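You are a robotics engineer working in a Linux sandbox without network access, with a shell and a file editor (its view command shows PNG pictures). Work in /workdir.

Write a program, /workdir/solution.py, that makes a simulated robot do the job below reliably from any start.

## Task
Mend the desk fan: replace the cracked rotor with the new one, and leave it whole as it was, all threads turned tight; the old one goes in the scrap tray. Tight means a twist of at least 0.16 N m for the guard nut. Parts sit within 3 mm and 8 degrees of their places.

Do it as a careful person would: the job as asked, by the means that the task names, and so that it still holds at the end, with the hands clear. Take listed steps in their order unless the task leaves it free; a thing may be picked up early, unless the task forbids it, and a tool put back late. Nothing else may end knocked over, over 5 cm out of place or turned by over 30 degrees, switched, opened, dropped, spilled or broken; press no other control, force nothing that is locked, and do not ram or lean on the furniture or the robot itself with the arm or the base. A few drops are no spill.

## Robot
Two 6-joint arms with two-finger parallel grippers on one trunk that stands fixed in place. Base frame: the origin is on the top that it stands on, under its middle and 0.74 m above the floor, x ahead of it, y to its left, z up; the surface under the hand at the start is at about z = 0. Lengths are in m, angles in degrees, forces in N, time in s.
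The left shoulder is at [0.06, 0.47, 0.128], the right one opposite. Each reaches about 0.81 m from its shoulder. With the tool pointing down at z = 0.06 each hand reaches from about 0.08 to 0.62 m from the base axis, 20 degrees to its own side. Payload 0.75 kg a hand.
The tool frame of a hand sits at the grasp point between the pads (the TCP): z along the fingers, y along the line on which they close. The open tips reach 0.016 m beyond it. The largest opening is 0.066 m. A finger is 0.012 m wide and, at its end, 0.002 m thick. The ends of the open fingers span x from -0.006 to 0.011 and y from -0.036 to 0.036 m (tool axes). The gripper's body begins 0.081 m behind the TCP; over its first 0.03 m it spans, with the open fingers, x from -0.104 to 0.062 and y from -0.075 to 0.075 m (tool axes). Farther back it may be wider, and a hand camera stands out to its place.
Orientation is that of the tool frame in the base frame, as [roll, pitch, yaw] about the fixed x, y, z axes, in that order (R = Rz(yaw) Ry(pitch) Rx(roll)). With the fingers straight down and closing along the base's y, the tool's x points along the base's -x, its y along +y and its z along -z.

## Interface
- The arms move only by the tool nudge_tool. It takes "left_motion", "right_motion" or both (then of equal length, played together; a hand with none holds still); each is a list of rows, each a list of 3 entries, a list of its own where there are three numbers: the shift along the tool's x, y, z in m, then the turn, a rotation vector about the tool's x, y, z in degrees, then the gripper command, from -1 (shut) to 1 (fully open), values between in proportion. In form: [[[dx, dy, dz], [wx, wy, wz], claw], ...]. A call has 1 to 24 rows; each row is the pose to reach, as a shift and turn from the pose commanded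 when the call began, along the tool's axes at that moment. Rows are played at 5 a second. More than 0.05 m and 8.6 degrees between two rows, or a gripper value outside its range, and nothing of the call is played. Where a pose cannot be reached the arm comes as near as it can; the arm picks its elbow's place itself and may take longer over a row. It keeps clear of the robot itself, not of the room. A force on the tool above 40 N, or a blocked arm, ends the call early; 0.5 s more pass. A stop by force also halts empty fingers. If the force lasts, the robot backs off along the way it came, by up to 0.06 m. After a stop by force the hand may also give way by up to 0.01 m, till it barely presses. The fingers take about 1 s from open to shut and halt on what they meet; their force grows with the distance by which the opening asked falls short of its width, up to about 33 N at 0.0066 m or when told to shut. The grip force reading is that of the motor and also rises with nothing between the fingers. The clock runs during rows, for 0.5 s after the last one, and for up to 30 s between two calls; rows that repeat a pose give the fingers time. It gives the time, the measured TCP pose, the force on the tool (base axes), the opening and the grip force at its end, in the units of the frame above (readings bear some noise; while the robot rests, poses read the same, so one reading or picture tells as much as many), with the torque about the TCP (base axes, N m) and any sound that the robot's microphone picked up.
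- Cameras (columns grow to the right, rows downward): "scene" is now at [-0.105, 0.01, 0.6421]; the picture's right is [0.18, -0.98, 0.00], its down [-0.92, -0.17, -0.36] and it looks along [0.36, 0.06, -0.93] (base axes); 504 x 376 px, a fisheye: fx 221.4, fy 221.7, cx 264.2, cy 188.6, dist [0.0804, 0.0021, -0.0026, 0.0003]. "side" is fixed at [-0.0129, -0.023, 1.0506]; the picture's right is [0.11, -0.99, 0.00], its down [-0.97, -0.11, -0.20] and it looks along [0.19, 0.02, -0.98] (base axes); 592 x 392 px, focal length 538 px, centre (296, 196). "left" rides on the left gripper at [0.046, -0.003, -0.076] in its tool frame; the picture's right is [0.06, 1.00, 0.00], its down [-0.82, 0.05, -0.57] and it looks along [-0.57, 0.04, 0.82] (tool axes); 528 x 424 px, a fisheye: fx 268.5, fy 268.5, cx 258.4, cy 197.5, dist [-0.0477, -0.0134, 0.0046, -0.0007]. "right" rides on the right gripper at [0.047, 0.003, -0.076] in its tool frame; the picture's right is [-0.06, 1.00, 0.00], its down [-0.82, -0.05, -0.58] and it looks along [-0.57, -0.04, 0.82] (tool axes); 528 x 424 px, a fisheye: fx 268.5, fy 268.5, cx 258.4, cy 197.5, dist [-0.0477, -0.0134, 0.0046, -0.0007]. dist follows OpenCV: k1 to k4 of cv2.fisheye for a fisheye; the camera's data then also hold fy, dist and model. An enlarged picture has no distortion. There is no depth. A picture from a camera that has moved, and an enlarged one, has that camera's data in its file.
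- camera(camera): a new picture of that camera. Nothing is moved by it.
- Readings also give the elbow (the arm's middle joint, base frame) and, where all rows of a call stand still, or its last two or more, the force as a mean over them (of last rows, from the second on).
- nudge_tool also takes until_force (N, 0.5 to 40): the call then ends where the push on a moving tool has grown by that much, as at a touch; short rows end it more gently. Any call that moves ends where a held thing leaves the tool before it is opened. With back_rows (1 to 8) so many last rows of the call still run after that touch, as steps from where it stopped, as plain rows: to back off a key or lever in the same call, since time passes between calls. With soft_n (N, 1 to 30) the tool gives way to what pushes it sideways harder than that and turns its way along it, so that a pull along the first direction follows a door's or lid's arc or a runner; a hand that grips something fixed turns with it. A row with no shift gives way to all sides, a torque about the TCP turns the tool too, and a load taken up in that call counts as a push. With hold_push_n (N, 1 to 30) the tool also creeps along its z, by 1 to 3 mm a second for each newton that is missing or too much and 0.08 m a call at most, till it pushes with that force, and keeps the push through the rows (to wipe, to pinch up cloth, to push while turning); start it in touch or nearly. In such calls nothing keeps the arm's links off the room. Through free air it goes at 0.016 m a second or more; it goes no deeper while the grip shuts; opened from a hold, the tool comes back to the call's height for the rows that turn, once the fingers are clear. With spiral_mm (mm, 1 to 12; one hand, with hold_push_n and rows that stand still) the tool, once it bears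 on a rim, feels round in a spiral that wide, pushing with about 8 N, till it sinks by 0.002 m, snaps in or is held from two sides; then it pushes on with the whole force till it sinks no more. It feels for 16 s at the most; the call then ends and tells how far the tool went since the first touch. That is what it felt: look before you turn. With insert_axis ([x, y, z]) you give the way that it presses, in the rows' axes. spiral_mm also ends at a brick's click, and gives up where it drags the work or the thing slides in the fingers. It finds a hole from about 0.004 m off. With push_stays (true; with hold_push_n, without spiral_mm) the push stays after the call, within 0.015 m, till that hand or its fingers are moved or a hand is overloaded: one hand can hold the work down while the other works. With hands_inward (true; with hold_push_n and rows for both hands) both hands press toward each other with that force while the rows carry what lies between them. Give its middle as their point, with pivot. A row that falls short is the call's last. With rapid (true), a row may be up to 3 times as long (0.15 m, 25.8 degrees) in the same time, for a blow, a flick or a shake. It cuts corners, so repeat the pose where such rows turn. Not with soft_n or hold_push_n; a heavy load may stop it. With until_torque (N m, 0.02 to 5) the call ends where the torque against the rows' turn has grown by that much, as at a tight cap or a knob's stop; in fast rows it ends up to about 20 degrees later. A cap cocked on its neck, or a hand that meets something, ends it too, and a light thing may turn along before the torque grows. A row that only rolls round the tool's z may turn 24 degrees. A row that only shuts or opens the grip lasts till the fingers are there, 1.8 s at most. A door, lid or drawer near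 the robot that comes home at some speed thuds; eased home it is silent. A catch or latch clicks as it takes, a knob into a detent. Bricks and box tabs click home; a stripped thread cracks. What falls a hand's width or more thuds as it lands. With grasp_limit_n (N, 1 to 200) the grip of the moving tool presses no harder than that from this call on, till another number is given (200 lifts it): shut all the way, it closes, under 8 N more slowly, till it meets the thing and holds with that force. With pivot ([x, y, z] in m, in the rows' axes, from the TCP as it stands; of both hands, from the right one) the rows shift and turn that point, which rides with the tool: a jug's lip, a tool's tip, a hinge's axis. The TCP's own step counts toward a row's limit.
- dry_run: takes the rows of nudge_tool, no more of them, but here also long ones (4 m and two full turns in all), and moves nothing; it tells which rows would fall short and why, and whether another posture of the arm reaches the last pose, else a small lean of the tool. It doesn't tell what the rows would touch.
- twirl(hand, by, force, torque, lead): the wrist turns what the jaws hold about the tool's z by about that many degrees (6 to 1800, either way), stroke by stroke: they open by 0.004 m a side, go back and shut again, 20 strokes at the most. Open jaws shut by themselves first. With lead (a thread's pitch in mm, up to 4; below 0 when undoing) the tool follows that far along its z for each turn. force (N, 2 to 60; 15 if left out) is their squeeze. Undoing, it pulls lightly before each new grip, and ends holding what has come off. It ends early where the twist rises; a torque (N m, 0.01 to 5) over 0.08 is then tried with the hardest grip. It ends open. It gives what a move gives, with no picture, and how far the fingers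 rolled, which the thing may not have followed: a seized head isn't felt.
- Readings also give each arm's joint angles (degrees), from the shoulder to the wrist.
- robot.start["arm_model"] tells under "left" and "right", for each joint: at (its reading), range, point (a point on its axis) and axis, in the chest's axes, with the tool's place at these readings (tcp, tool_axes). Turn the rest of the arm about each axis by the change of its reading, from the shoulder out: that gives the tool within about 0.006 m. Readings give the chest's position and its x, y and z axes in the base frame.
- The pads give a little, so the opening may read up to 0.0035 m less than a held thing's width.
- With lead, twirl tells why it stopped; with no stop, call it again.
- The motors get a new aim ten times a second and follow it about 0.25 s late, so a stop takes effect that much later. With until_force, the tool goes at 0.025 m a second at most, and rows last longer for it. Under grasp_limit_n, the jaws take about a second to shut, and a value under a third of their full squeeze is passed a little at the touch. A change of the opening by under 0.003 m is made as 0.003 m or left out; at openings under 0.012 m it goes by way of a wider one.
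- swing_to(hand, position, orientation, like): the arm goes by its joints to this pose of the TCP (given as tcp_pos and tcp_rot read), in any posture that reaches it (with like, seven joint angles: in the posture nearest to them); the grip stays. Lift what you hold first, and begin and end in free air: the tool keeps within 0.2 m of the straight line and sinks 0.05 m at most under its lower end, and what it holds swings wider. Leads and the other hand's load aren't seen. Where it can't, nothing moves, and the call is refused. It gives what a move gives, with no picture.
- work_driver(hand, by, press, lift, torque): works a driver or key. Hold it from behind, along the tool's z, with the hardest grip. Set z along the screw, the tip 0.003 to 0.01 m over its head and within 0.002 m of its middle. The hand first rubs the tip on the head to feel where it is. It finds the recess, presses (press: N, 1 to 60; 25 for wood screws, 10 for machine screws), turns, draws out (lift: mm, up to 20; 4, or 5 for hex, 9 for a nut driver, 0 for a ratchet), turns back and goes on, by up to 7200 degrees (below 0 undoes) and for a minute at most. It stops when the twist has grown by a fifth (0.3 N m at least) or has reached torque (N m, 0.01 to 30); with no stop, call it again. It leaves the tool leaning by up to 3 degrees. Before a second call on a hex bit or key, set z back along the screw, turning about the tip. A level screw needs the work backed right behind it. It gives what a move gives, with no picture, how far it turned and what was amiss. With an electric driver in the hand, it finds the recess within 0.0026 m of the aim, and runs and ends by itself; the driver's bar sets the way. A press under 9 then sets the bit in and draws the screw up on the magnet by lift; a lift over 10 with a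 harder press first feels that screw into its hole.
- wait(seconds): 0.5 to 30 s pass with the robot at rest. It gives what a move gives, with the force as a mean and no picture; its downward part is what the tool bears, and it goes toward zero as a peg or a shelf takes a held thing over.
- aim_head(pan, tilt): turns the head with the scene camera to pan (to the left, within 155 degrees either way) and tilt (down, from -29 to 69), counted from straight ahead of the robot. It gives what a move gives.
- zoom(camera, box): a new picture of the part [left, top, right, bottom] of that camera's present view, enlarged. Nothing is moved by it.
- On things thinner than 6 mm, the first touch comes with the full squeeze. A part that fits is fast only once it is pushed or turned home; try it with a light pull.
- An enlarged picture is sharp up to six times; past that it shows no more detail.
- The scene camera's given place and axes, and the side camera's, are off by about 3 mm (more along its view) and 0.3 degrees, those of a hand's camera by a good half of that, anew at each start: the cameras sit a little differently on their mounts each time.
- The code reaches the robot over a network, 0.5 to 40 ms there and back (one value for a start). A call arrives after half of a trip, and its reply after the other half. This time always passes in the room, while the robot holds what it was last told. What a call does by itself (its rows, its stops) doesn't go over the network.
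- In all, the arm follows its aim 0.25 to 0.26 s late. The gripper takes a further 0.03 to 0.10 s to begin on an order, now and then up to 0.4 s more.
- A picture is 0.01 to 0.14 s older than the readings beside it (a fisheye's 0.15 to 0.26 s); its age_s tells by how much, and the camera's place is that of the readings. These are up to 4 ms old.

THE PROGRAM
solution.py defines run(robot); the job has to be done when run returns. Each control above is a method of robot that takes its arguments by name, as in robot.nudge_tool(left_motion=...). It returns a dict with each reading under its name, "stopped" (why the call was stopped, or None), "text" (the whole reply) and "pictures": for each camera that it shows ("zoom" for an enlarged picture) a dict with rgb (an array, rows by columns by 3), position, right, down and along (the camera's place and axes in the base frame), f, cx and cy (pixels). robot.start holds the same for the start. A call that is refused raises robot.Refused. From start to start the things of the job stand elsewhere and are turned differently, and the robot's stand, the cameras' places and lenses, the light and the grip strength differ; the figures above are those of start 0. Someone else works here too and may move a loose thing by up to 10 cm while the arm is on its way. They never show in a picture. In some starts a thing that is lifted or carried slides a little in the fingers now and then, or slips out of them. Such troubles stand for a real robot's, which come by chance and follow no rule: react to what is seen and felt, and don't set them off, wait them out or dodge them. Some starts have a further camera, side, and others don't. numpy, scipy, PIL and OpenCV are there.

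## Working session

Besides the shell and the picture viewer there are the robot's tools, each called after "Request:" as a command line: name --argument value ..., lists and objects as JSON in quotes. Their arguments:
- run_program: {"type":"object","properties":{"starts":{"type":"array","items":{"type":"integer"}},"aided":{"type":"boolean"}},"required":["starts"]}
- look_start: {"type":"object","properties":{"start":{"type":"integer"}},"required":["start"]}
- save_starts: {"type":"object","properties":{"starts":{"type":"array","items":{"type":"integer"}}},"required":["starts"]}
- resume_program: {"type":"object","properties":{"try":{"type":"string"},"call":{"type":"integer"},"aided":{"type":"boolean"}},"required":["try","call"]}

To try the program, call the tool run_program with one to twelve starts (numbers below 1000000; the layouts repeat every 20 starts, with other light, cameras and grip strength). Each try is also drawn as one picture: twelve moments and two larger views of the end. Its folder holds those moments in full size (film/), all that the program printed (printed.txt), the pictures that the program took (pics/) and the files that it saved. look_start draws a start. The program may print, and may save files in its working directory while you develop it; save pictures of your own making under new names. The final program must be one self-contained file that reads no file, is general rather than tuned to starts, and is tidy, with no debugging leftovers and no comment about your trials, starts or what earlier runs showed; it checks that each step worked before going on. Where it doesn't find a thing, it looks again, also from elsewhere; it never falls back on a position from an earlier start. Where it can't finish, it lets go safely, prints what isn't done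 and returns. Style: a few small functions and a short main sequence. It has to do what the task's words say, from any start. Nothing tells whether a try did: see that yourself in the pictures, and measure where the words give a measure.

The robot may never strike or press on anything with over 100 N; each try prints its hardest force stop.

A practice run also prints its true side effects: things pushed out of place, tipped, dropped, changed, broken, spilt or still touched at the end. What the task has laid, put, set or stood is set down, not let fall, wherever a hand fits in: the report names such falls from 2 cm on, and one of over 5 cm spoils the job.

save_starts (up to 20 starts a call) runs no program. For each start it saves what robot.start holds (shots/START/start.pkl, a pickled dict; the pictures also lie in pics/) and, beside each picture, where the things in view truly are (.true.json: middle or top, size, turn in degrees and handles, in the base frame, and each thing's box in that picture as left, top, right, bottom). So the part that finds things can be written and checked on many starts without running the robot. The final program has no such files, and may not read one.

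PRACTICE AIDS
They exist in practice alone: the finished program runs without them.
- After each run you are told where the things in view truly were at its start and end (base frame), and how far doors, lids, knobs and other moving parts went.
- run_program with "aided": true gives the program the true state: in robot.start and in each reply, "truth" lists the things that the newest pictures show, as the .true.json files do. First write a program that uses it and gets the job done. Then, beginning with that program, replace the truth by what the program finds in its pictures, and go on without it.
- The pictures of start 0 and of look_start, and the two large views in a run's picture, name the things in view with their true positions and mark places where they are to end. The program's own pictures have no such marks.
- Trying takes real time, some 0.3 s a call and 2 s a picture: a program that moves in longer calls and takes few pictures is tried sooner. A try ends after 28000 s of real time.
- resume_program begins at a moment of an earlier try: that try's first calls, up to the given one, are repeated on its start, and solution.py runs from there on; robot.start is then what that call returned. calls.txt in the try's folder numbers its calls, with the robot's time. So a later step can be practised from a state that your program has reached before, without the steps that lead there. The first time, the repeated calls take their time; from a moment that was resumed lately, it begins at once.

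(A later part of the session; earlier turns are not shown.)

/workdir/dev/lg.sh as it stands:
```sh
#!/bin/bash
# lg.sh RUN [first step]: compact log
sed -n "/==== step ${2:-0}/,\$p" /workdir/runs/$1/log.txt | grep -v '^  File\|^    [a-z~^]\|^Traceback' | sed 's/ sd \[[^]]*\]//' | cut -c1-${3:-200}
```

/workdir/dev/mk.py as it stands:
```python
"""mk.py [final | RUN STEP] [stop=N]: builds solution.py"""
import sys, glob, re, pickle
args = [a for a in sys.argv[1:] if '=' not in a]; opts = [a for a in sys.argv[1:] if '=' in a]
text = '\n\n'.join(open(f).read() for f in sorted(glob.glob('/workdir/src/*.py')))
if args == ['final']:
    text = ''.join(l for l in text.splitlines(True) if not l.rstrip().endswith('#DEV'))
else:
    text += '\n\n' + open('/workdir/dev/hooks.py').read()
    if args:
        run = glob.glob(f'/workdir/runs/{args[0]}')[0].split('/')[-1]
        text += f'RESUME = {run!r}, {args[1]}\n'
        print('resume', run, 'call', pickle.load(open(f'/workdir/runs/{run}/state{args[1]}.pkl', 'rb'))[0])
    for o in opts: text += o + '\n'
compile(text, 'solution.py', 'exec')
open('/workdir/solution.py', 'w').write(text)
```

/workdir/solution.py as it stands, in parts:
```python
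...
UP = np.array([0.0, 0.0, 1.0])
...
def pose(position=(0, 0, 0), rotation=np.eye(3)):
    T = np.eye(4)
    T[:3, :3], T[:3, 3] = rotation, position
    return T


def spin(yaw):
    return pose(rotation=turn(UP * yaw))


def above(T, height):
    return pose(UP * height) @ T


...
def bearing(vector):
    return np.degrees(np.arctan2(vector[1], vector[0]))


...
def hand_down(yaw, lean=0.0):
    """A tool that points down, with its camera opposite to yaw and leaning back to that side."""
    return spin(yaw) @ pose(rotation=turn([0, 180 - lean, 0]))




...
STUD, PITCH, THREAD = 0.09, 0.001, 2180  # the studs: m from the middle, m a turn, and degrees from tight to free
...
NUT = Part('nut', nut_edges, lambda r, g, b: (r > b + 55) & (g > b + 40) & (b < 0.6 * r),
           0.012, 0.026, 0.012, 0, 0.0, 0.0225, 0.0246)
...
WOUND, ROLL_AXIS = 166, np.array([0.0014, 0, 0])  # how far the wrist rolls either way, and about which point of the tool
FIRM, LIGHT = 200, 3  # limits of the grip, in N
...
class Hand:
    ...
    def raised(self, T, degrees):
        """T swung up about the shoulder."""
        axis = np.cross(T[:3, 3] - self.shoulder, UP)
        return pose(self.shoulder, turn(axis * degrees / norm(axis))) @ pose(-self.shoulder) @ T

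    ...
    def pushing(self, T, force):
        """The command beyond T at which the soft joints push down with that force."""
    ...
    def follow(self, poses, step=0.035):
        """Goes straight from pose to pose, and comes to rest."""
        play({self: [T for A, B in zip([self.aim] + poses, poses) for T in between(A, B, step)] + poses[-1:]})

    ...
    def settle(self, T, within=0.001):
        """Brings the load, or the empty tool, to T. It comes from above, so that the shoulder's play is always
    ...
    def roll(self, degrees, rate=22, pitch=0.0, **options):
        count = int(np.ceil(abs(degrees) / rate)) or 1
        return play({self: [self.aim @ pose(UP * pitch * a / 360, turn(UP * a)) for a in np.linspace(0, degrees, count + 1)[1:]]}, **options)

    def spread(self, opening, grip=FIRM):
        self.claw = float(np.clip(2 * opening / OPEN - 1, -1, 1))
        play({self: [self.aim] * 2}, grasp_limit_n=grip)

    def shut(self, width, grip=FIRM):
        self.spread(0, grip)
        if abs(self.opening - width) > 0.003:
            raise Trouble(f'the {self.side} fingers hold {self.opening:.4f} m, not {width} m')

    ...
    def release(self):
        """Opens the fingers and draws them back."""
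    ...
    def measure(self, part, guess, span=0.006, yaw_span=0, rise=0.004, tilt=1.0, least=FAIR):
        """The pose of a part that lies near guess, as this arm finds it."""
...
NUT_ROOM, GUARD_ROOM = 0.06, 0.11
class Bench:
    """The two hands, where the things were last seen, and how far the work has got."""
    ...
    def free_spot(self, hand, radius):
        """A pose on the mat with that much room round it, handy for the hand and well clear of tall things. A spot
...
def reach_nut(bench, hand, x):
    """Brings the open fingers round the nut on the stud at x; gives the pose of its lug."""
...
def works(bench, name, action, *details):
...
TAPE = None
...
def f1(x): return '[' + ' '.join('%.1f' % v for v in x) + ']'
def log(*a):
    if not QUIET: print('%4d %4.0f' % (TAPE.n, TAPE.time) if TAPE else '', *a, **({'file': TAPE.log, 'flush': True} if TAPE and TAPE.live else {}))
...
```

```bash
cd /workdir && cat > dev/x_creep.py <<'EOF'
def fan_true():
    TAPE.camera(camera='scene')
    f = [t for t in TAPE.truth if t['name'] == 'desk fan'][0]
    return np.r_[np.array(f['centre'][:2]) * 1000, f['yaw']]
def stroke(hand, degrees, grip=FIRM, press=0, rate=22):
    hand.spread(NUT.width + 0.013)
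    nut = hand.at[:3, 3] - UP * NUT.grip
    hand.follow([hand.raised(hand.aim, 2.5)])
    hand.roll((140 if degrees > 0 else -WOUND) - degrees - hand.wound)
    nut = hand.measure(NUT, pose(nut) @ spin(bearing(hand.at[:, 0])), 0.008, rise=0.006)
    hand.settle(above(nut, NUT.grip) @ hand_down(180) @ pose(-ROLL_AXIS))
    hand.shut(NUT.width, grip)
    z = hand.at[2, 3]
    if press: hand.follow([hand.pushing(hand.aim, press)])
    hand.roll(degrees, rate, PITCH)
    f = [t for t in TAPE.robot.camera(camera='scene')['truth'] if t['name'] == 'desk fan'][0]
    log('  stroke', degrees, 'dz %.1f' % (1000 * (hand.at[2, 3] - z)), 'twist %.2f' % hand.twist, 'tilt', f['tilt'], f['centre'], f['yaw'], hand.force)
    if press: hand.follow([hand.pushing(hand.aim, -press)])
def remove_nut(bench, x):
    hand = bench.right if x > 0 else bench.left
    bench.free_spot(hand, NUT_ROOM)
    lug = reach_nut(bench, hand, x)
    stroke(hand, -330)
    for kw in VARIANTS:
        a = fan_true(); stroke(hand, -305, **kw); stroke(hand, -305, **kw); b = fan_true(); stroke(hand, 305, **kw); stroke(hand, 305, **kw); c = fan_true()
        log('CREEP', kw, 'undo', f1(b - a), 'do', f1(c - b))
    hand.release()
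    raise SystemExit
STEPS = (('left', remove_nut, -STUD),)
def attempt(bench, name, step, *details):
    return works(bench, name, Bench.find_fan) and works(bench, name, step, *details)
VARIANTS = [dict(press=-3), dict(press=-6), {}, dict(press=-9), dict(press=3)]
EOF
python3 dev/mk.py && cat dev/x_creep.py >> solution.py; dev/lg.sh 048_start16 1 200 | head -60
```

```text
 127  218 ==== step 1 taking the left nut off
 130  219   fit fan S q 0.87 n 284 d [17.1 -12.6 4.5 0.3 -0.0 -3.3] at [357.5 34.3 103.5] y-69 t0.3 TRUE [358.0 30.0 53.0] y-69.0 t0
 132  221   free ahead 0.300
 132  221   spot [147.0 121.0 0.0] margin 0.010
 132  221   spot [6.0 187.0 0.0] margin 0.006
 136  229   fit fan l q 0.74 n 155 d [1.3 -3.4 -0.0 0.7 -0.1 -2.0] at [326.3 114.9 99.0] y-71 t0.7 TRUE [358.0 30.0 53.0] y-69.0 t0
 136  229   tilt left [1.0 0.2 0.0]
 137  232   settle 1 [0.1 0.6 -0.4 0.1 0.1 -0.1] bias [-0.5 -0.6 2.1 -0.2 -0.1 -0.2]
 138  232   fit fan l q 0.75 n 133 d [-0.0 -0.2 0.5 -0.2 0.4 -0.2] at [326.1 113.9 99.5] y-71 t0.4 TRUE [358.0 30.0 53.0] y-69.0 t0
 139  234   settle 1 [1.0 0.9 -0.5 0.1 0.2 0.3] bias [0.2 0.1 1.7 -0.2 0.0 0.1]
 143  237   fit nut l q 0.98 n 48 d [0.7 1.0 0.7 0.0 -0.0 -0.0] at [325.8 114.1 99.6] y-158 t0.0 TRUE [325.0 114.0 106.0] y-69.0 t0
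 144  239   settle 1 [0.9 -0.1 -0.7 -0.1 0.0 0.1] bias [0.8 0.0 1.2 -0.2 0.1 0.1]
 146  242   stroke -90 200 j7 -165.3 twist -0.03 [325.8 113.8 121.7] 0.0248 [-5.8  5.1  0.7]
 150  248   fit nut l q 0.98 n 42 d [1.6 -1.0 0.3 0.0 -0.0 -0.0] at [327.7 113.0 99.4] y-39 t0.0 TRUE [324.0 114.0 107.0] y20.0 t0
 153  255   settle 3 [0.3 0.3 -0.5 0.2 0.0 -0.1] bias [0.7 -1.5 1.8 -0.3 -0.2 -0.2]
 155  260   stroke -332 3 j7 -166.7 twist -0.04 [324.1 111.5 119.3] 0.0254 [-8.5 10.6  0.3]
 159  267   fit nut l q 0.98 n 43 d [1.7 1.2 3.4 -0.0 0.0 -0.0] at [325.8 112.7 100.2] y-39 t0.0 TRUE [322.0 113.0 108.0] y-29.0 t0
 160  269   settle 1 [-0.6 0.4 -0.3 -0.0 0.1 0.2] bias [0.3 -1.2 1.6 -0.3 -0.1 -0.0]
 162  273   !! nudge_tool ['stopped in row 8 (left hand): the held thing left the tool; the commanded pose is now the measured one']
 162  273 TROUBLE taking the left nut off stopped in row 8 (left hand): the held thing left the tool; the commanded pose is now the measured one
 174  286   fit fan S q 0.91 n 284 d [13.4 -12.4 3.8 0.4 -0.2 5.7] at [370.9 21.9 102.8] y-63 t0.4 TRUE [371.0 17.0 53.0] y-63.0 t0
 176  289   free ahead 0.315
 176  289   spot [162.0 106.0 0.0] margin 0.010
 176  289   spot [9.0 187.0 0.0] margin 0.007
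 180  298   fit fan l q 0.79 n 177 d [0.6 -4.8 1.5 0.8 -0.3 -1.8] at [330.9 97.3 100.5] y-65 t0.9 TRUE [371.0 17.0 53.0] y-63.0 t0
 180  298   tilt left [1.7 0.7 0.0]
 181  301   settle 1 [-0.5 -0.1 0.5 -0.0 -0.2 -0.1] bias [-0.1 -1.3 2.0 -0.3 -0.2 -0.1]
 182  301   fit fan l q 0.77 n 134 d [0.4 0.3 -0.2 -0.2 -0.3 -0.2] at [330.8 96.5 100.4] y-65 t0.3 TRUE [371.0 17.0 53.0] y-63.0 t0
 183  303   settle 1 [0.3 0.8 -0.1 0.1 0.1 0.0] bias [0.2 -0.8 2.0 -0.2 -0.1 -0.1]
 187  308   fit nut l q 0.95 n 42 d [4.1 0.3 1.0 -0.0 0.0 -0.0] at [334.2 96.2 100.5] y-41 t0.0 TRUE [331.0 98.0 108.0] y25.0 t0
 189  313   settle 2 [0.5 -0.6 0.5 -0.1 -0.0 -0.1] bias [2.0 -1.7 3.8 -0.5 -0.3 0.1]
 191  317   !! nudge_tool ['stopped in row 10 (left hand): the held thing left the tool; the commanded pose is now the measured one']
 191  317 TROUBLE taking the left nut off stopped in row 10 (left hand): the held thing left the tool; the commanded pose is now the measured one
 203  331   fit fan S q 0.89 n 284 d [2.5 -3.5 3.3 0.4 -0.1 0.1] at [373.4 18.4 102.3] y-63 t0.4 TRUE [373.0 14.0 53.0] y-63.0 t0
 205  333   free ahead 0.315
 205  333   spot [162.0 100.0 0.0] margin 0.010
 205  333   spot [9.0 187.0 0.0] margin 0.007
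 209  342   fit fan l q 0.78 n 168 d [-0.7 -6.4 2.0 0.0 0.2 -1.7] at [332.0 92.3 101.0] y-65 t0.2 TRUE [373.0 14.0 53.0] y-63.0 t0
 209  342   tilt left [1.6 0.8 0.0]
 211  347   settle 2 [-0.7 0.6 0.6 -0.0 0.1 -0.0] bias [0.6 -0.4 2.4 -0.2 -0.1 -0.0]
 212  347   fit fan l q 0.79 n 135 d [0.3 0.6 -0.1 -0.2 -0.2 -0.2] at [332.6 92.9 100.8] y-65 t0.3 TRUE [373.0 14.0 53.0] y-63.0 t0
 213  349   settle 1 [0.1 0.8 0.4 -0.0 -0.0 0.2] bias [0.7 0.1 2.7 -0.3 -0.1 0.1]
 217  354   fit nut l q 0.95 n 42 d [3.8 0.3 -0.4 -0.0 -0.0 -0.0] at [335.9 92.5 100.9] y-40 t0.0 TRUE [332.0 94.0 108.0] y179.0 t0
 219  359   settle 2 [0.1 -0.4 -0.1 -0.1 0.0 0.1] bias [2.0 -0.8 3.1 -0.4 -0.2 0.2]
 221  365   stroke -332 3 j7 -165.9 twist -0.03 [334.7 93.6 121.7] 0.0258 [-4.8  6.5  1.5]
 225  372   fit nut l q 0.98 n 45 d [1.6 -0.9 2.8 -0.0 0.0 -0.0] at [336.5 93.2 102.0] y-40 t0.0 TRUE [333.0 94.0 109.0] y143.0 t0
 226  374   settle 1 [-0.1 0.4 0.1 0.1 -0.0 0.0] bias [1.9 -0.5 3.1 -0.3 -0.2 0.2]
 228  378   !! nudge_tool ['stopped in row 10 (left hand): the held thing left the tool; the commanded pose is now the measured one']
 228  378 TROUBLE taking the left nut off stopped in row 10 (left hand): the held thing left the tool; the commanded pose is now the measured one
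 240  392   fit fan S q 0.85 n 283 d [9.1 -15.3 3.1 0.4 -0.2 0.3] at [382.4 3.2 102.1] y-63 t0.5 TRUE [382.0 -2.0 53.0] y-63.0 t0
 242  394   free ahead 0.324
 242  394   spot [171.0 85.0 0.0] margin 0.011
 242  394   spot [36.0 184.0 0.0] margin 0.007
 246  404   fit fan l q 0.73 n 171 d [-0.4 -6.4 1.0 -0.4 0.2 -1.6] at [340.9 76.8 100.0] y-64 t0.4 TRUE [382.0 -2.0 53.0] y-63.0 t0
 246  404   tilt left [1.2 0.7 0.0]
 248  409   settle 2 [-0.9 -0.8 -0.5 -0.1 0.0 -0.1] bias [-0.2 -1.0 2.4 -0.3 -0.1 0.1]
 249  409   fit fan l q 0.74 n 131 d [-0.2 0.1 0.6 -0.0 -0.2 -0.3] at [341.0 77.5 100.6] y-65 t0.2 TRUE [382.0 -2.0 53.0] y-63.0 t0
 250  411   settle 1 [0.0 -0.4 0.0 0.1 -0.2 -0.2] bias [-0.2 -1.3 2.4 -0.3 -0.2 -0.1]
 254  416   fit nut l q 0.98 n 43 d [3.2 -0.6 1.2 0.0 0.0 -0.0] at [343.8 77.0 102.4] y-40 t0.0 TRUE [340.0 78.0 109.0] y-117.0 t0
 258  425   settle 4 [0.1 -0.0 0.4 -0.0 -0.0 -0.0] bias [1.9 -1.4 3.5 -0.4 -0.3 0.2]
```

Request:
run_program --starts '[10,5,16]' --aided true

```text
start 10: the program ran to its end; ended at 325 s after 246 calls; force stops 0; side effects: none; picture: runs/049_start10/film.png
truly, at the start (base frame, m): desk fan middle [0.324, 0.072, 0.053], turned -89.0 degrees; fan guard middle [0.324, 0.072, 0.104], turned -89.0 degrees; new rotor middle [0.262, -0.215, 0.014], turned -103.0 degrees; guard nut middle [0.323, 0.162, 0.106], turned -89.0 degrees; guard nut middle [0.326, -0.018, 0.106], turned -89.0 degrees; cracked rotor middle [0.323, 0.07, 0.078], turned -89.0 degrees; scrap tray top [0.272, 0.305, 0.004], turned -85.0 degrees; scrap tray middle [0.272, 0.305, 0.015], turned -85.0 degrees; leaflet middle [0.554, 0.089, 0.133], turned -87.0 degrees
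truly, at the end (base frame, m): desk fan middle [0.351, 0.105, 0.053], turned -67.0 degrees; fan guard middle [0.351, 0.105, 0.104], turned -67.0 degrees; new rotor middle [0.262, -0.215, 0.014], turned -103.0 degrees; guard nut middle [0.315, 0.188, 0.107], turned -114.0 degrees; guard nut middle [0.386, 0.022, 0.106], turned -67.0 degrees; cracked rotor middle [0.35, 0.103, 0.078], turned -67.0 degrees; scrap tray top [0.272, 0.305, 0.004], turned -85.0 degrees; scrap tray middle [0.272, 0.305, 0.015], turned -85.0 degrees; leaflet middle [0.554, 0.089, 0.133], turned -87.0 degrees

start 5: the program ran to its end; ended at 319 s after 242 calls; force stops 0; side effects: none; picture: runs/049_start5/film.png
truly, at the start (base frame, m): desk fan middle [0.368, -0.021, 0.053], turned -95.0 degrees; fan guard middle [0.368, -0.021, 0.104], turned -95.0 degrees; new rotor middle [0.352, -0.235, 0.014], turned -92.0 degrees; guard nut middle [0.376, 0.069, 0.106], turned -95.0 degrees; guard nut middle [0.361, -0.111, 0.106], turned -95.0 degrees; cracked rotor middle [0.366, -0.022, 0.078], turned -95.0 degrees; scrap tray top [0.219, 0.24, 0.004], turned -83.0 degrees; scrap tray middle [0.219, 0.24, 0.015], turned -83.0 degrees; leaflet middle [0.606, -0.013, 0.133], turned -94.0 degrees
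truly, at the end (base frame, m): desk fan middle [0.41, 0.019, 0.053], turned -82.0 degrees; fan guard middle [0.41, 0.019, 0.104], turned -82.0 degrees; new rotor middle [0.352, -0.235, 0.014], turned -92.0 degrees; guard nut middle [0.397, 0.108, 0.107], turned -113.0 degrees; guard nut middle [0.422, -0.07, 0.106], turned -82.0 degrees; cracked rotor middle [0.409, 0.017, 0.078], turned -82.0 degrees; scrap tray top [0.219, 0.24, 0.004], turned -83.0 degrees; leaflet middle [0.606, -0.013, 0.133], turned -94.0 degrees; scrap tray middle [0.219, 0.24, 0.015], turned -83.0 degrees

start 16: the program ran to its end; ended at 325 s after 248 calls; force stops 0; side effects: none; picture: runs/049_start16/film.png
truly, at the start (base frame, m): desk fan middle [0.345, 0.054, 0.053], turned -59.0 degrees; fan guard middle [0.345, 0.054, 0.104], turned -59.0 degrees; new rotor middle [0.367, -0.19, 0.014], turned -82.0 degrees; guard nut middle [0.298, 0.131, 0.106], turned -59.0 degrees; guard nut middle [0.391, -0.023, 0.106], turned -59.0 degrees; cracked rotor middle [0.344, 0.052, 0.078], turned -59.0 degrees; scrap tray top [0.32, 0.318, 0.004], turned -80.0 degrees; scrap tray middle [0.32, 0.318, 0.015], turned -80.0 degrees; leaflet middle [0.614, 0.083, 0.133], turned -87.0 degrees
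truly, at the end (base frame, m): desk fan middle [0.351, 0.057, 0.053], turned -60.0 degrees; fan guard middle [0.351, 0.057, 0.104], turned -60.0 degrees; new rotor middle [0.367, -0.19, 0.014], turned -82.0 degrees; guard nut middle [0.306, 0.135, 0.107], turned -88.0 degrees; guard nut middle [0.396, -0.021, 0.106], turned -60.0 degrees; cracked rotor middle [0.35, 0.055, 0.078], turned -60.0 degrees; scrap tray top [0.32, 0.318, 0.004], turned -80.0 degrees; scrap tray middle [0.32, 0.318, 0.015], turned -80.0 degrees; leaflet middle [0.614, 0.083, 0.133], turned -87.0 degrees
```

```bash
cd /workdir && for s in 10 5 16; do grep -h "CREEP\|stroke\|tilt left" runs/049_start$s/log.txt | cut -c1-150; done; dev/lg.sh 048_start16 0 200 | head -24
```

```text
  12   23   tilt left [2.9 -2.7 0.0]
  23   43   stroke -330 dz 0.3 twist -0.00 tilt 0 [0.327, 0.074, 0.053] -86.0 [-6.3  9.9  1.3]
  32   57   stroke -305 dz 0.9 twist -0.06 tilt 0 [0.328, 0.074, 0.053] -85.0 [ 1.7 -1.8  6.8]
  43   75   stroke -305 dz 0.5 twist -0.03 tilt 0 [0.329, 0.076, 0.053] -85.0 [0.5 4.1 2.2]
  53   87   stroke 305 dz 0.2 twist 0.04 tilt 0 [0.329, 0.078, 0.053] -86.0 [-8.5 11.3 -5.5]
  63  103   stroke 305 dz -0.4 twist -0.02 tilt 0 [0.329, 0.081, 0.053] -87.0 [-3.5  6.1 -2.1]
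  65  104 CREEP {'press': -3} undo [2.0 2.0 1.0] do [0.0 5.0 -2.0]
  75  117   stroke -305 dz 0.9 twist -0.09 tilt 0 [0.329, 0.082, 0.053] -87.0 [-0.5  2.7  0.9]
  84  131   stroke -305 dz 1.6 twist -0.07 tilt 0 [0.33, 0.082, 0.053] -87.0 [2.4 1.6 0.3]
  95  145   stroke 305 dz 0.1 twist 0.11 tilt 0 [0.33, 0.082, 0.053] -87.0 [ 1.1 -2.3 -0.8]
 106  164   stroke 305 dz 0.5 twist 0.07 tilt 0 [0.33, 0.084, 0.053] -88.0 [ 0.4  0.8 -1.5]
 108  164 CREEP {'press': -6} undo [1.0 1.0 0.0] do [1.0 2.0 -1.0]
 116  174   stroke -305 dz 0.5 twist -0.09 tilt 0 [0.334, 0.086, 0.053] -85.0 [-5.4  8.3  3.3]
 124  189   stroke -305 dz 0.3 twist -0.03 tilt 0 [0.34, 0.089, 0.053] -79.0 [-3.5  3.  12.8]
 133  201   stroke 305 dz -0.8 twist 0.04 tilt 0 [0.341, 0.09, 0.053] -79.0 [ 0.4 -1.4  6.3]
 140  213   stroke 305 dz -0.7 twist 0.11 tilt 0 [0.341, 0.091, 0.053] -78.0 [0.1 0.8 5.2]
 141  213 CREEP {} undo [9.0 5.0 9.0] do [1.0 2.0 1.0]
 150  224   stroke -305 dz 1.2 twist -0.10 tilt 0 [0.341, 0.092, 0.053] -79.0 [-0.6  3.5 -6.4]
 159  238   stroke -305 dz 2.0 twist -0.09 tilt 0 [0.341, 0.092, 0.053] -79.0 [-1.9  4.1 -5.1]
 169  250   stroke 305 dz 1.0 twist 0.06 tilt 1 [0.341, 0.094, 0.054] -80.0 [ 1.9 -0.9 -2.4]
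 179  266   stroke 305 dz 1.1 twist -0.04 tilt 1 [0.341, 0.095, 0.053] -80.0 [-3.4  2.5 -7.8]
 181  267 CREEP {'press': -9} undo [0.0 1.0 -1.0] do [0.0 3.0 -1.0]
 190  278   stroke -305 dz 0.3 twist 0.01 tilt 0 [0.344, 0.098, 0.053] -76.0 [ 2.1 -0.5 16.7]
 199  292   stroke -305 dz -0.1 twist -0.11 tilt 0 [0.35, 0.102, 0.053] -69.0 [-7.4 10.3  7.2]
 209  304   stroke 305 dz -1.2 twist 0.09 tilt 0 [0.351, 0.103, 0.053] -68.0 [-3.9  1.9  9.7]
 218  318   stroke 305 dz -1.1 twist 0.01 tilt 0 [0.351, 0.105, 0.053] -67.0 [-0.3 -2.3 13. ]
 220  320 CREEP {'press': 3} undo [9.0 7.0 11.0] do [1.0 3.0 2.0]
  13   24   tilt left [0.7 0.0 0.0]
  23   42   stroke -330 dz 0.4 twist -0.02 tilt 0 [0.374, -0.019, 0.053] -90.0 [-2.9  6.8  5.7]
  32   55   stroke -305 dz 0.9 twist -0.01 tilt 0 [0.376, -0.019, 0.053] -90.0 [-5.5  9.4 -3.7]
  41   70   stroke -305 dz 1.2 twist -0.06 tilt 0 [0.38, -0.018, 0.053] -88.0 [-2.6  9.1  0.1]
  51   82   stroke 305 dz 0.0 twist 0.04 tilt 0 [0.38, -0.016, 0.053] -89.0 [-5.   6.7 -1.2]
  61   98   stroke 305 dz -0.2 twist 0.02 tilt 0 [0.381, -0.013, 0.053] -91.0 [ 1.3 -0.5  1.7]
  63   99 CREEP {'press': -3} undo [6.0 1.0 2.0] do [1.0 5.0 -3.0]
  72  110   stroke -305 dz 1.8 twist -0.03 tilt 0 [0.382, -0.012, 0.053] -92.0 [-3.1  6.8 -3.5]
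  81  124   stroke -305 dz 1.7 twist -0.04 tilt 0 [0.383, -0.011, 0.053] -93.0 [-2.8  5.9 -1.2]
  91  136   stroke 305 dz 0.2 twist 0.06 tilt 0 [0.383, -0.01, 0.053] -93.0 [-11.9  11.5  -8.7]
 102  155   stroke 305 dz 1.3 twist 0.02 tilt 1 [0.383, -0.008, 0.054] -94.0 [-7.4  9.4 -5.3]
 104  156 CREEP {'press': -6} undo [2.0 2.0 -2.0] do [1.0 4.0 -1.0]
 113  168   stroke -305 dz 0.4 twist -0.03 tilt 0 [0.387, -0.005, 0.053] -91.0 [-1.5  3.7  6.9]
 120  181   stroke -305 dz 0.6 twist -0.03 tilt 0 [0.393, -0.004, 0.053] -87.0 [-9.4 13.5  1.5]
 129  193   stroke 305 dz -0.9 twist 0.05 tilt 0 [0.393, 0.0, 0.053] -88.0 [-1.3  2.9  5.8]
 136  205   stroke 305 dz -0.7 twist 0.07 tilt 0 [0.394, 0.002, 0.053] -89.0 [-1.4  2.9  4. ]
 137  205 CREEP {} undo [9.0 3.0 7.0] do [1.0 6.0 -2.0]
 146  216   stroke -305 dz 3.8 twist -0.07 tilt 1 [0.395, 0.005, 0.054] -89.0 [ 2.4 -1.  -1.2]
 155  231   stroke -305 dz 3.8 twist -0.04 tilt 1 [0.397, 0.007, 0.054] -90.0 [ 7.1 -4.8  0.4]
 165  244   stroke 305 dz 1.4 twist 0.10 tilt 1 [0.397, 0.01, 0.054] -92.0 [-1.3  2.2 -3.5]
 174  259   stroke 305 dz 2.1 twist 0.03 tilt 1 [0.398, 0.011, 0.054] -92.0 [ 0.5 -1.  -5.3]
 176  260 CREEP {'press': -9} undo [3.0 5.0 -1.0] do [1.0 5.0 -2.0]
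 185  271   stroke -305 dz 0.5 twist -0.08 tilt 0 [0.404, 0.014, 0.053] -87.0 [-6.8  8.4  9.4]
 193  283   stroke -305 dz 0.2 twist -0.03 tilt 0 [0.403, 0.014, 0.053] -86.0 [ 7.2 -7.   1.5]
 203  294   stroke 305 dz -1.1 twist 0.05 tilt 0 [0.406, 0.016, 0.053] -84.0 [-2.6  3.2  9.6]
 212  310   stroke 305 dz -1.0 twist 0.06 tilt 0 [0.41, 0.019, 0.053] -82.0 [ 2.4 -2.4 15.2]
 214  311 CREEP {'press': 3} undo [5.0 2.0 6.0] do [7.0 5.0 4.0]
  13   24   tilt left [0.9 0.5 0.0]
  26   48   stroke -330 dz 0.5 twist 0.00 tilt 0 [0.345, 0.054, 0.053] -59.0 [-4.8  6.8  1.3]
  36   64   stroke -305 dz 0.5 twist -0.01 tilt 0 [0.346, 0.054, 0.053] -59.0 [-3.   5.  -2.7]
  45   78   stroke -305 dz 0.5 twist -0.05 tilt 0 [0.346, 0.054, 0.053] -58.0 [-1.3  1.7  2.4]
  55   90   stroke 305 dz 0.2 twist 0.03 tilt 0 [0.346, 0.054, 0.053] -59.0 [ 2.1 -3.7  3.4]
  64  104   stroke 305 dz -0.4 twist 0.05 tilt 0 [0.346, 0.054, 0.053] -59.0 [ 2.7 -2.7  0.3]
  66  104 CREEP {'press': -3} undo [1.0 0.0 1.0] do [-1.0 0.0 -1.0]
  75  115   stroke -305 dz 2.0 twist -0.03 tilt 0 [0.345, 0.054, 0.053] -59.0 [-4.5  6.2 -5.4]
  84  130   stroke -305 dz 0.9 twist -0.05 tilt 0 [0.346, 0.055, 0.053] -59.0 [-3.5  4.5 -5.1]
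  94  141   stroke 305 dz 0.5 twist 0.01 tilt 0 [0.346, 0.055, 0.053] -60.0 [-5.8  6.  -5.1]
 103  156   stroke 305 dz 0.4 twist -0.01 tilt 0 [0.347, 0.055, 0.053] -60.0 [-1.   0.9 -4.3]
 105  157 CREEP {'press': -6} undo [1.0 1.0 0.0] do [0.0 0.0 -1.0]
 116  173   stroke -305 dz 0.4 twist -0.08 tilt 0 [0.346, 0.055, 0.053] -60.0 [-9.2 11.9 -0.3]
 123  186   stroke -305 dz 0.5 twist -0.05 tilt 0 [0.349, 0.056, 0.053] -58.0 [-1.4 -0.5  4.6]
 131  195   stroke 305 dz -0.9 twist 0.06 tilt 0 [0.349, 0.054, 0.053] -58.0 [-1.6  1.8  3.1]
 138  207   stroke 305 dz -1.2 twist 0.02 tilt 0 [0.349, 0.054, 0.053] -59.0 [-2.7  2.6  3.1]
 139  207 CREEP {} undo [3.0 1.0 2.0] do [0.0 -2.0 -1.0]
 149  220   stroke -305 dz 2.8 twist -0.03 tilt 1 [0.351, 0.054, 0.054] -59.0 [ 0.8 -1.8 -5.3]
 160  239   stroke -305 dz 1.7 twist 0.01 tilt 0 [0.351, 0.054, 0.053] -59.0 [-0.9  1.9 -5.6]
 170  250   stroke 305 dz 1.3 twist -0.01 tilt 1 [0.351, 0.054, 0.054] -60.0 [-2.1  2.8 -8.2]
 179  265   stroke 305 dz 1.1 twist -0.01 tilt 1 [0.35, 0.055, 0.054] -60.0 [-0.4 -0.4 -4.6]
 181  266 CREEP {'press': -9} undo [2.0 0.0 0.0] do [-1.0 2.0 -1.0]
 190  276   stroke -305 dz 0.1 twist 0.00 tilt 0 [0.35, 0.056, 0.053] -59.0 [-2.5  3.2  6. ]
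 199  290   stroke -305 dz 0.2 twist 0.03 tilt 0 [0.35, 0.056, 0.053] -59.0 [-3.1  2.6  5.6]
 208  299   stroke 305 dz -0.3 twist 0.09 tilt 0 [0.35, 0.057, 0.053] -60.0 [ 6.9 -9.5 -1.4]
 219  318   stroke 305 dz -1.3 twist 0.04 tilt 0 [0.351, 0.057, 0.053] -60.0 [-5.3  7.5  4.6]
 221  318 CREEP {'press': 3} undo [0.0 0.0 1.0] do [1.0 1.0 -1.0]
   4   12 ==== step 0 taking the right nut off
   7   13   fit fan S q 0.91 n 318 d [2.5 -3.0 4.7 0.2 -0.1 31.1] at [344.5 58.0 103.7] y-59 t0.3 TRUE [345.0 54.0 53.0] y-59.0 t0
  11   24   fit fan l q 0.82 n 242 d [2.2 -3.8 -0.3 0.1 -0.6 -2.0] at [346.7 54.2 98.7] y-61 t0.6 TRUE [345.0 54.0 53.0] y-59.0 t0
  11   24   tilt left [0.5 -0.3 0.0]
  13   29   settle 2 [0.0 -0.7 -0.5 -0.1 -0.1 -0.0] bias [-0.5 -1.3 2.2 -0.2 -0.2 -0.1]
  14   29   fit fan l q 0.86 n 216 d [-0.4 -0.1 0.3 0.1 -0.2 -0.2] at [345.5 54.0 99.1] y-61 t0.2 TRUE [345.0 54.0 53.0] y-59.0 t0
  15   32   settle 1 [-0.1 0.5 0.3 -0.1 0.0 -0.0] bias [-0.6 -1.0 2.4 -0.3 -0.2 -0.1]
  17   35   slid [-14.2 -19.4 0.0 0.0 0.0 -8.1] [-4.8 -12.1 -1.8 0.7 -0.4 -6.8] [-6.8 22.2 -0.2]
  18   35     true [('k fan', [0.34, 0.043, 0.053], -66.0, 0), ('guard', [0.34, 0.042, 0.104], -66.0, 0), ('rotor', [0.34, 0.04, 0.078], -66.0, 0)]
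  30   51   fit fan S q 0.90 n 318 d [-4.1 -11.1 4.6 0.3 -0.1 -6.6] at [340.4 46.9 103.6] y-65 t0.3 TRUE [341.0 43.0 53.0] y-65.0 t0
  32   54   free ahead 0.522
  32   54   spot [135.0 139.0 0.0] margin 0.010
  32   54   spot [165.0 -95.0 0.0] margin 0.010
  35   60   fit fan r q 0.83 n 215 d [1.7 -6.0 0.6 -0.8 -0.9 0.8] at [379.3 -41.0 99.6] y-65 t1.2 TRUE [341.0 43.0 53.0] y-65.0 t0
  35   60   tilt right [-1.2 0.1 0.0]
  36   64   settle 1 [-0.2 1.2 0.4 0.5 -0.2 0.1] bias [-0.1 0.8 4.3 0.3 -0.2 0.1]
  37   64   fit fan r q 0.82 n 129 d [-0.0 -0.1 0.6 -0.0 0.3 -0.1] at [378.1 -40.1 100.1] y-65 t0.3 TRUE [341.0 43.0 53.0] y-65.0 t0
  38   66   settle 1 [0.2 -0.2 -0.8 -0.0 0.0 -0.1] bias [0.0 0.7 3.7 0.3 -0.1 -0.0]
  42   69   fit nut r q 0.98 n 41 d [1.8 -0.9 -0.5 -0.0 -0.0 -0.0] at [379.3 -40.4 99.4] y-51 t0.0 TRUE [378.0 -39.0 106.0] y-65.0 t0
  43   72   settle 1 [-0.2 0.3 -1.2 0.0 -0.0 -0.1] bias [-0.1 0.9 2.9 0.3 -0.1 -0.1]
  45   74   stroke -90 200 j7 -164.5 twist -0.05 [378.4 -41.0 122.2] 0.0242 [-3.6 -5.   4.4]
  49   80   fit nut r q 1.00 n 46 d [0.2 0.1 -0.1 0.0 -0.0 -0.0] at [379.0 -41.1 99.8] y69 t0.0 TRUE [377.0 -40.0 107.0] y23.0 t0
  52   87   settle 3 [-0.5 0.4 -0.5 0.0 0.1 0.1] bias [0.8 1.0 5.0 0.6 -0.4 0.1]
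  54   92   stroke -332 3 j7 -166.3 twist -0.02 [379.5 -43.9 122.7] 0.0253 [3.  2.4 6.5]
```

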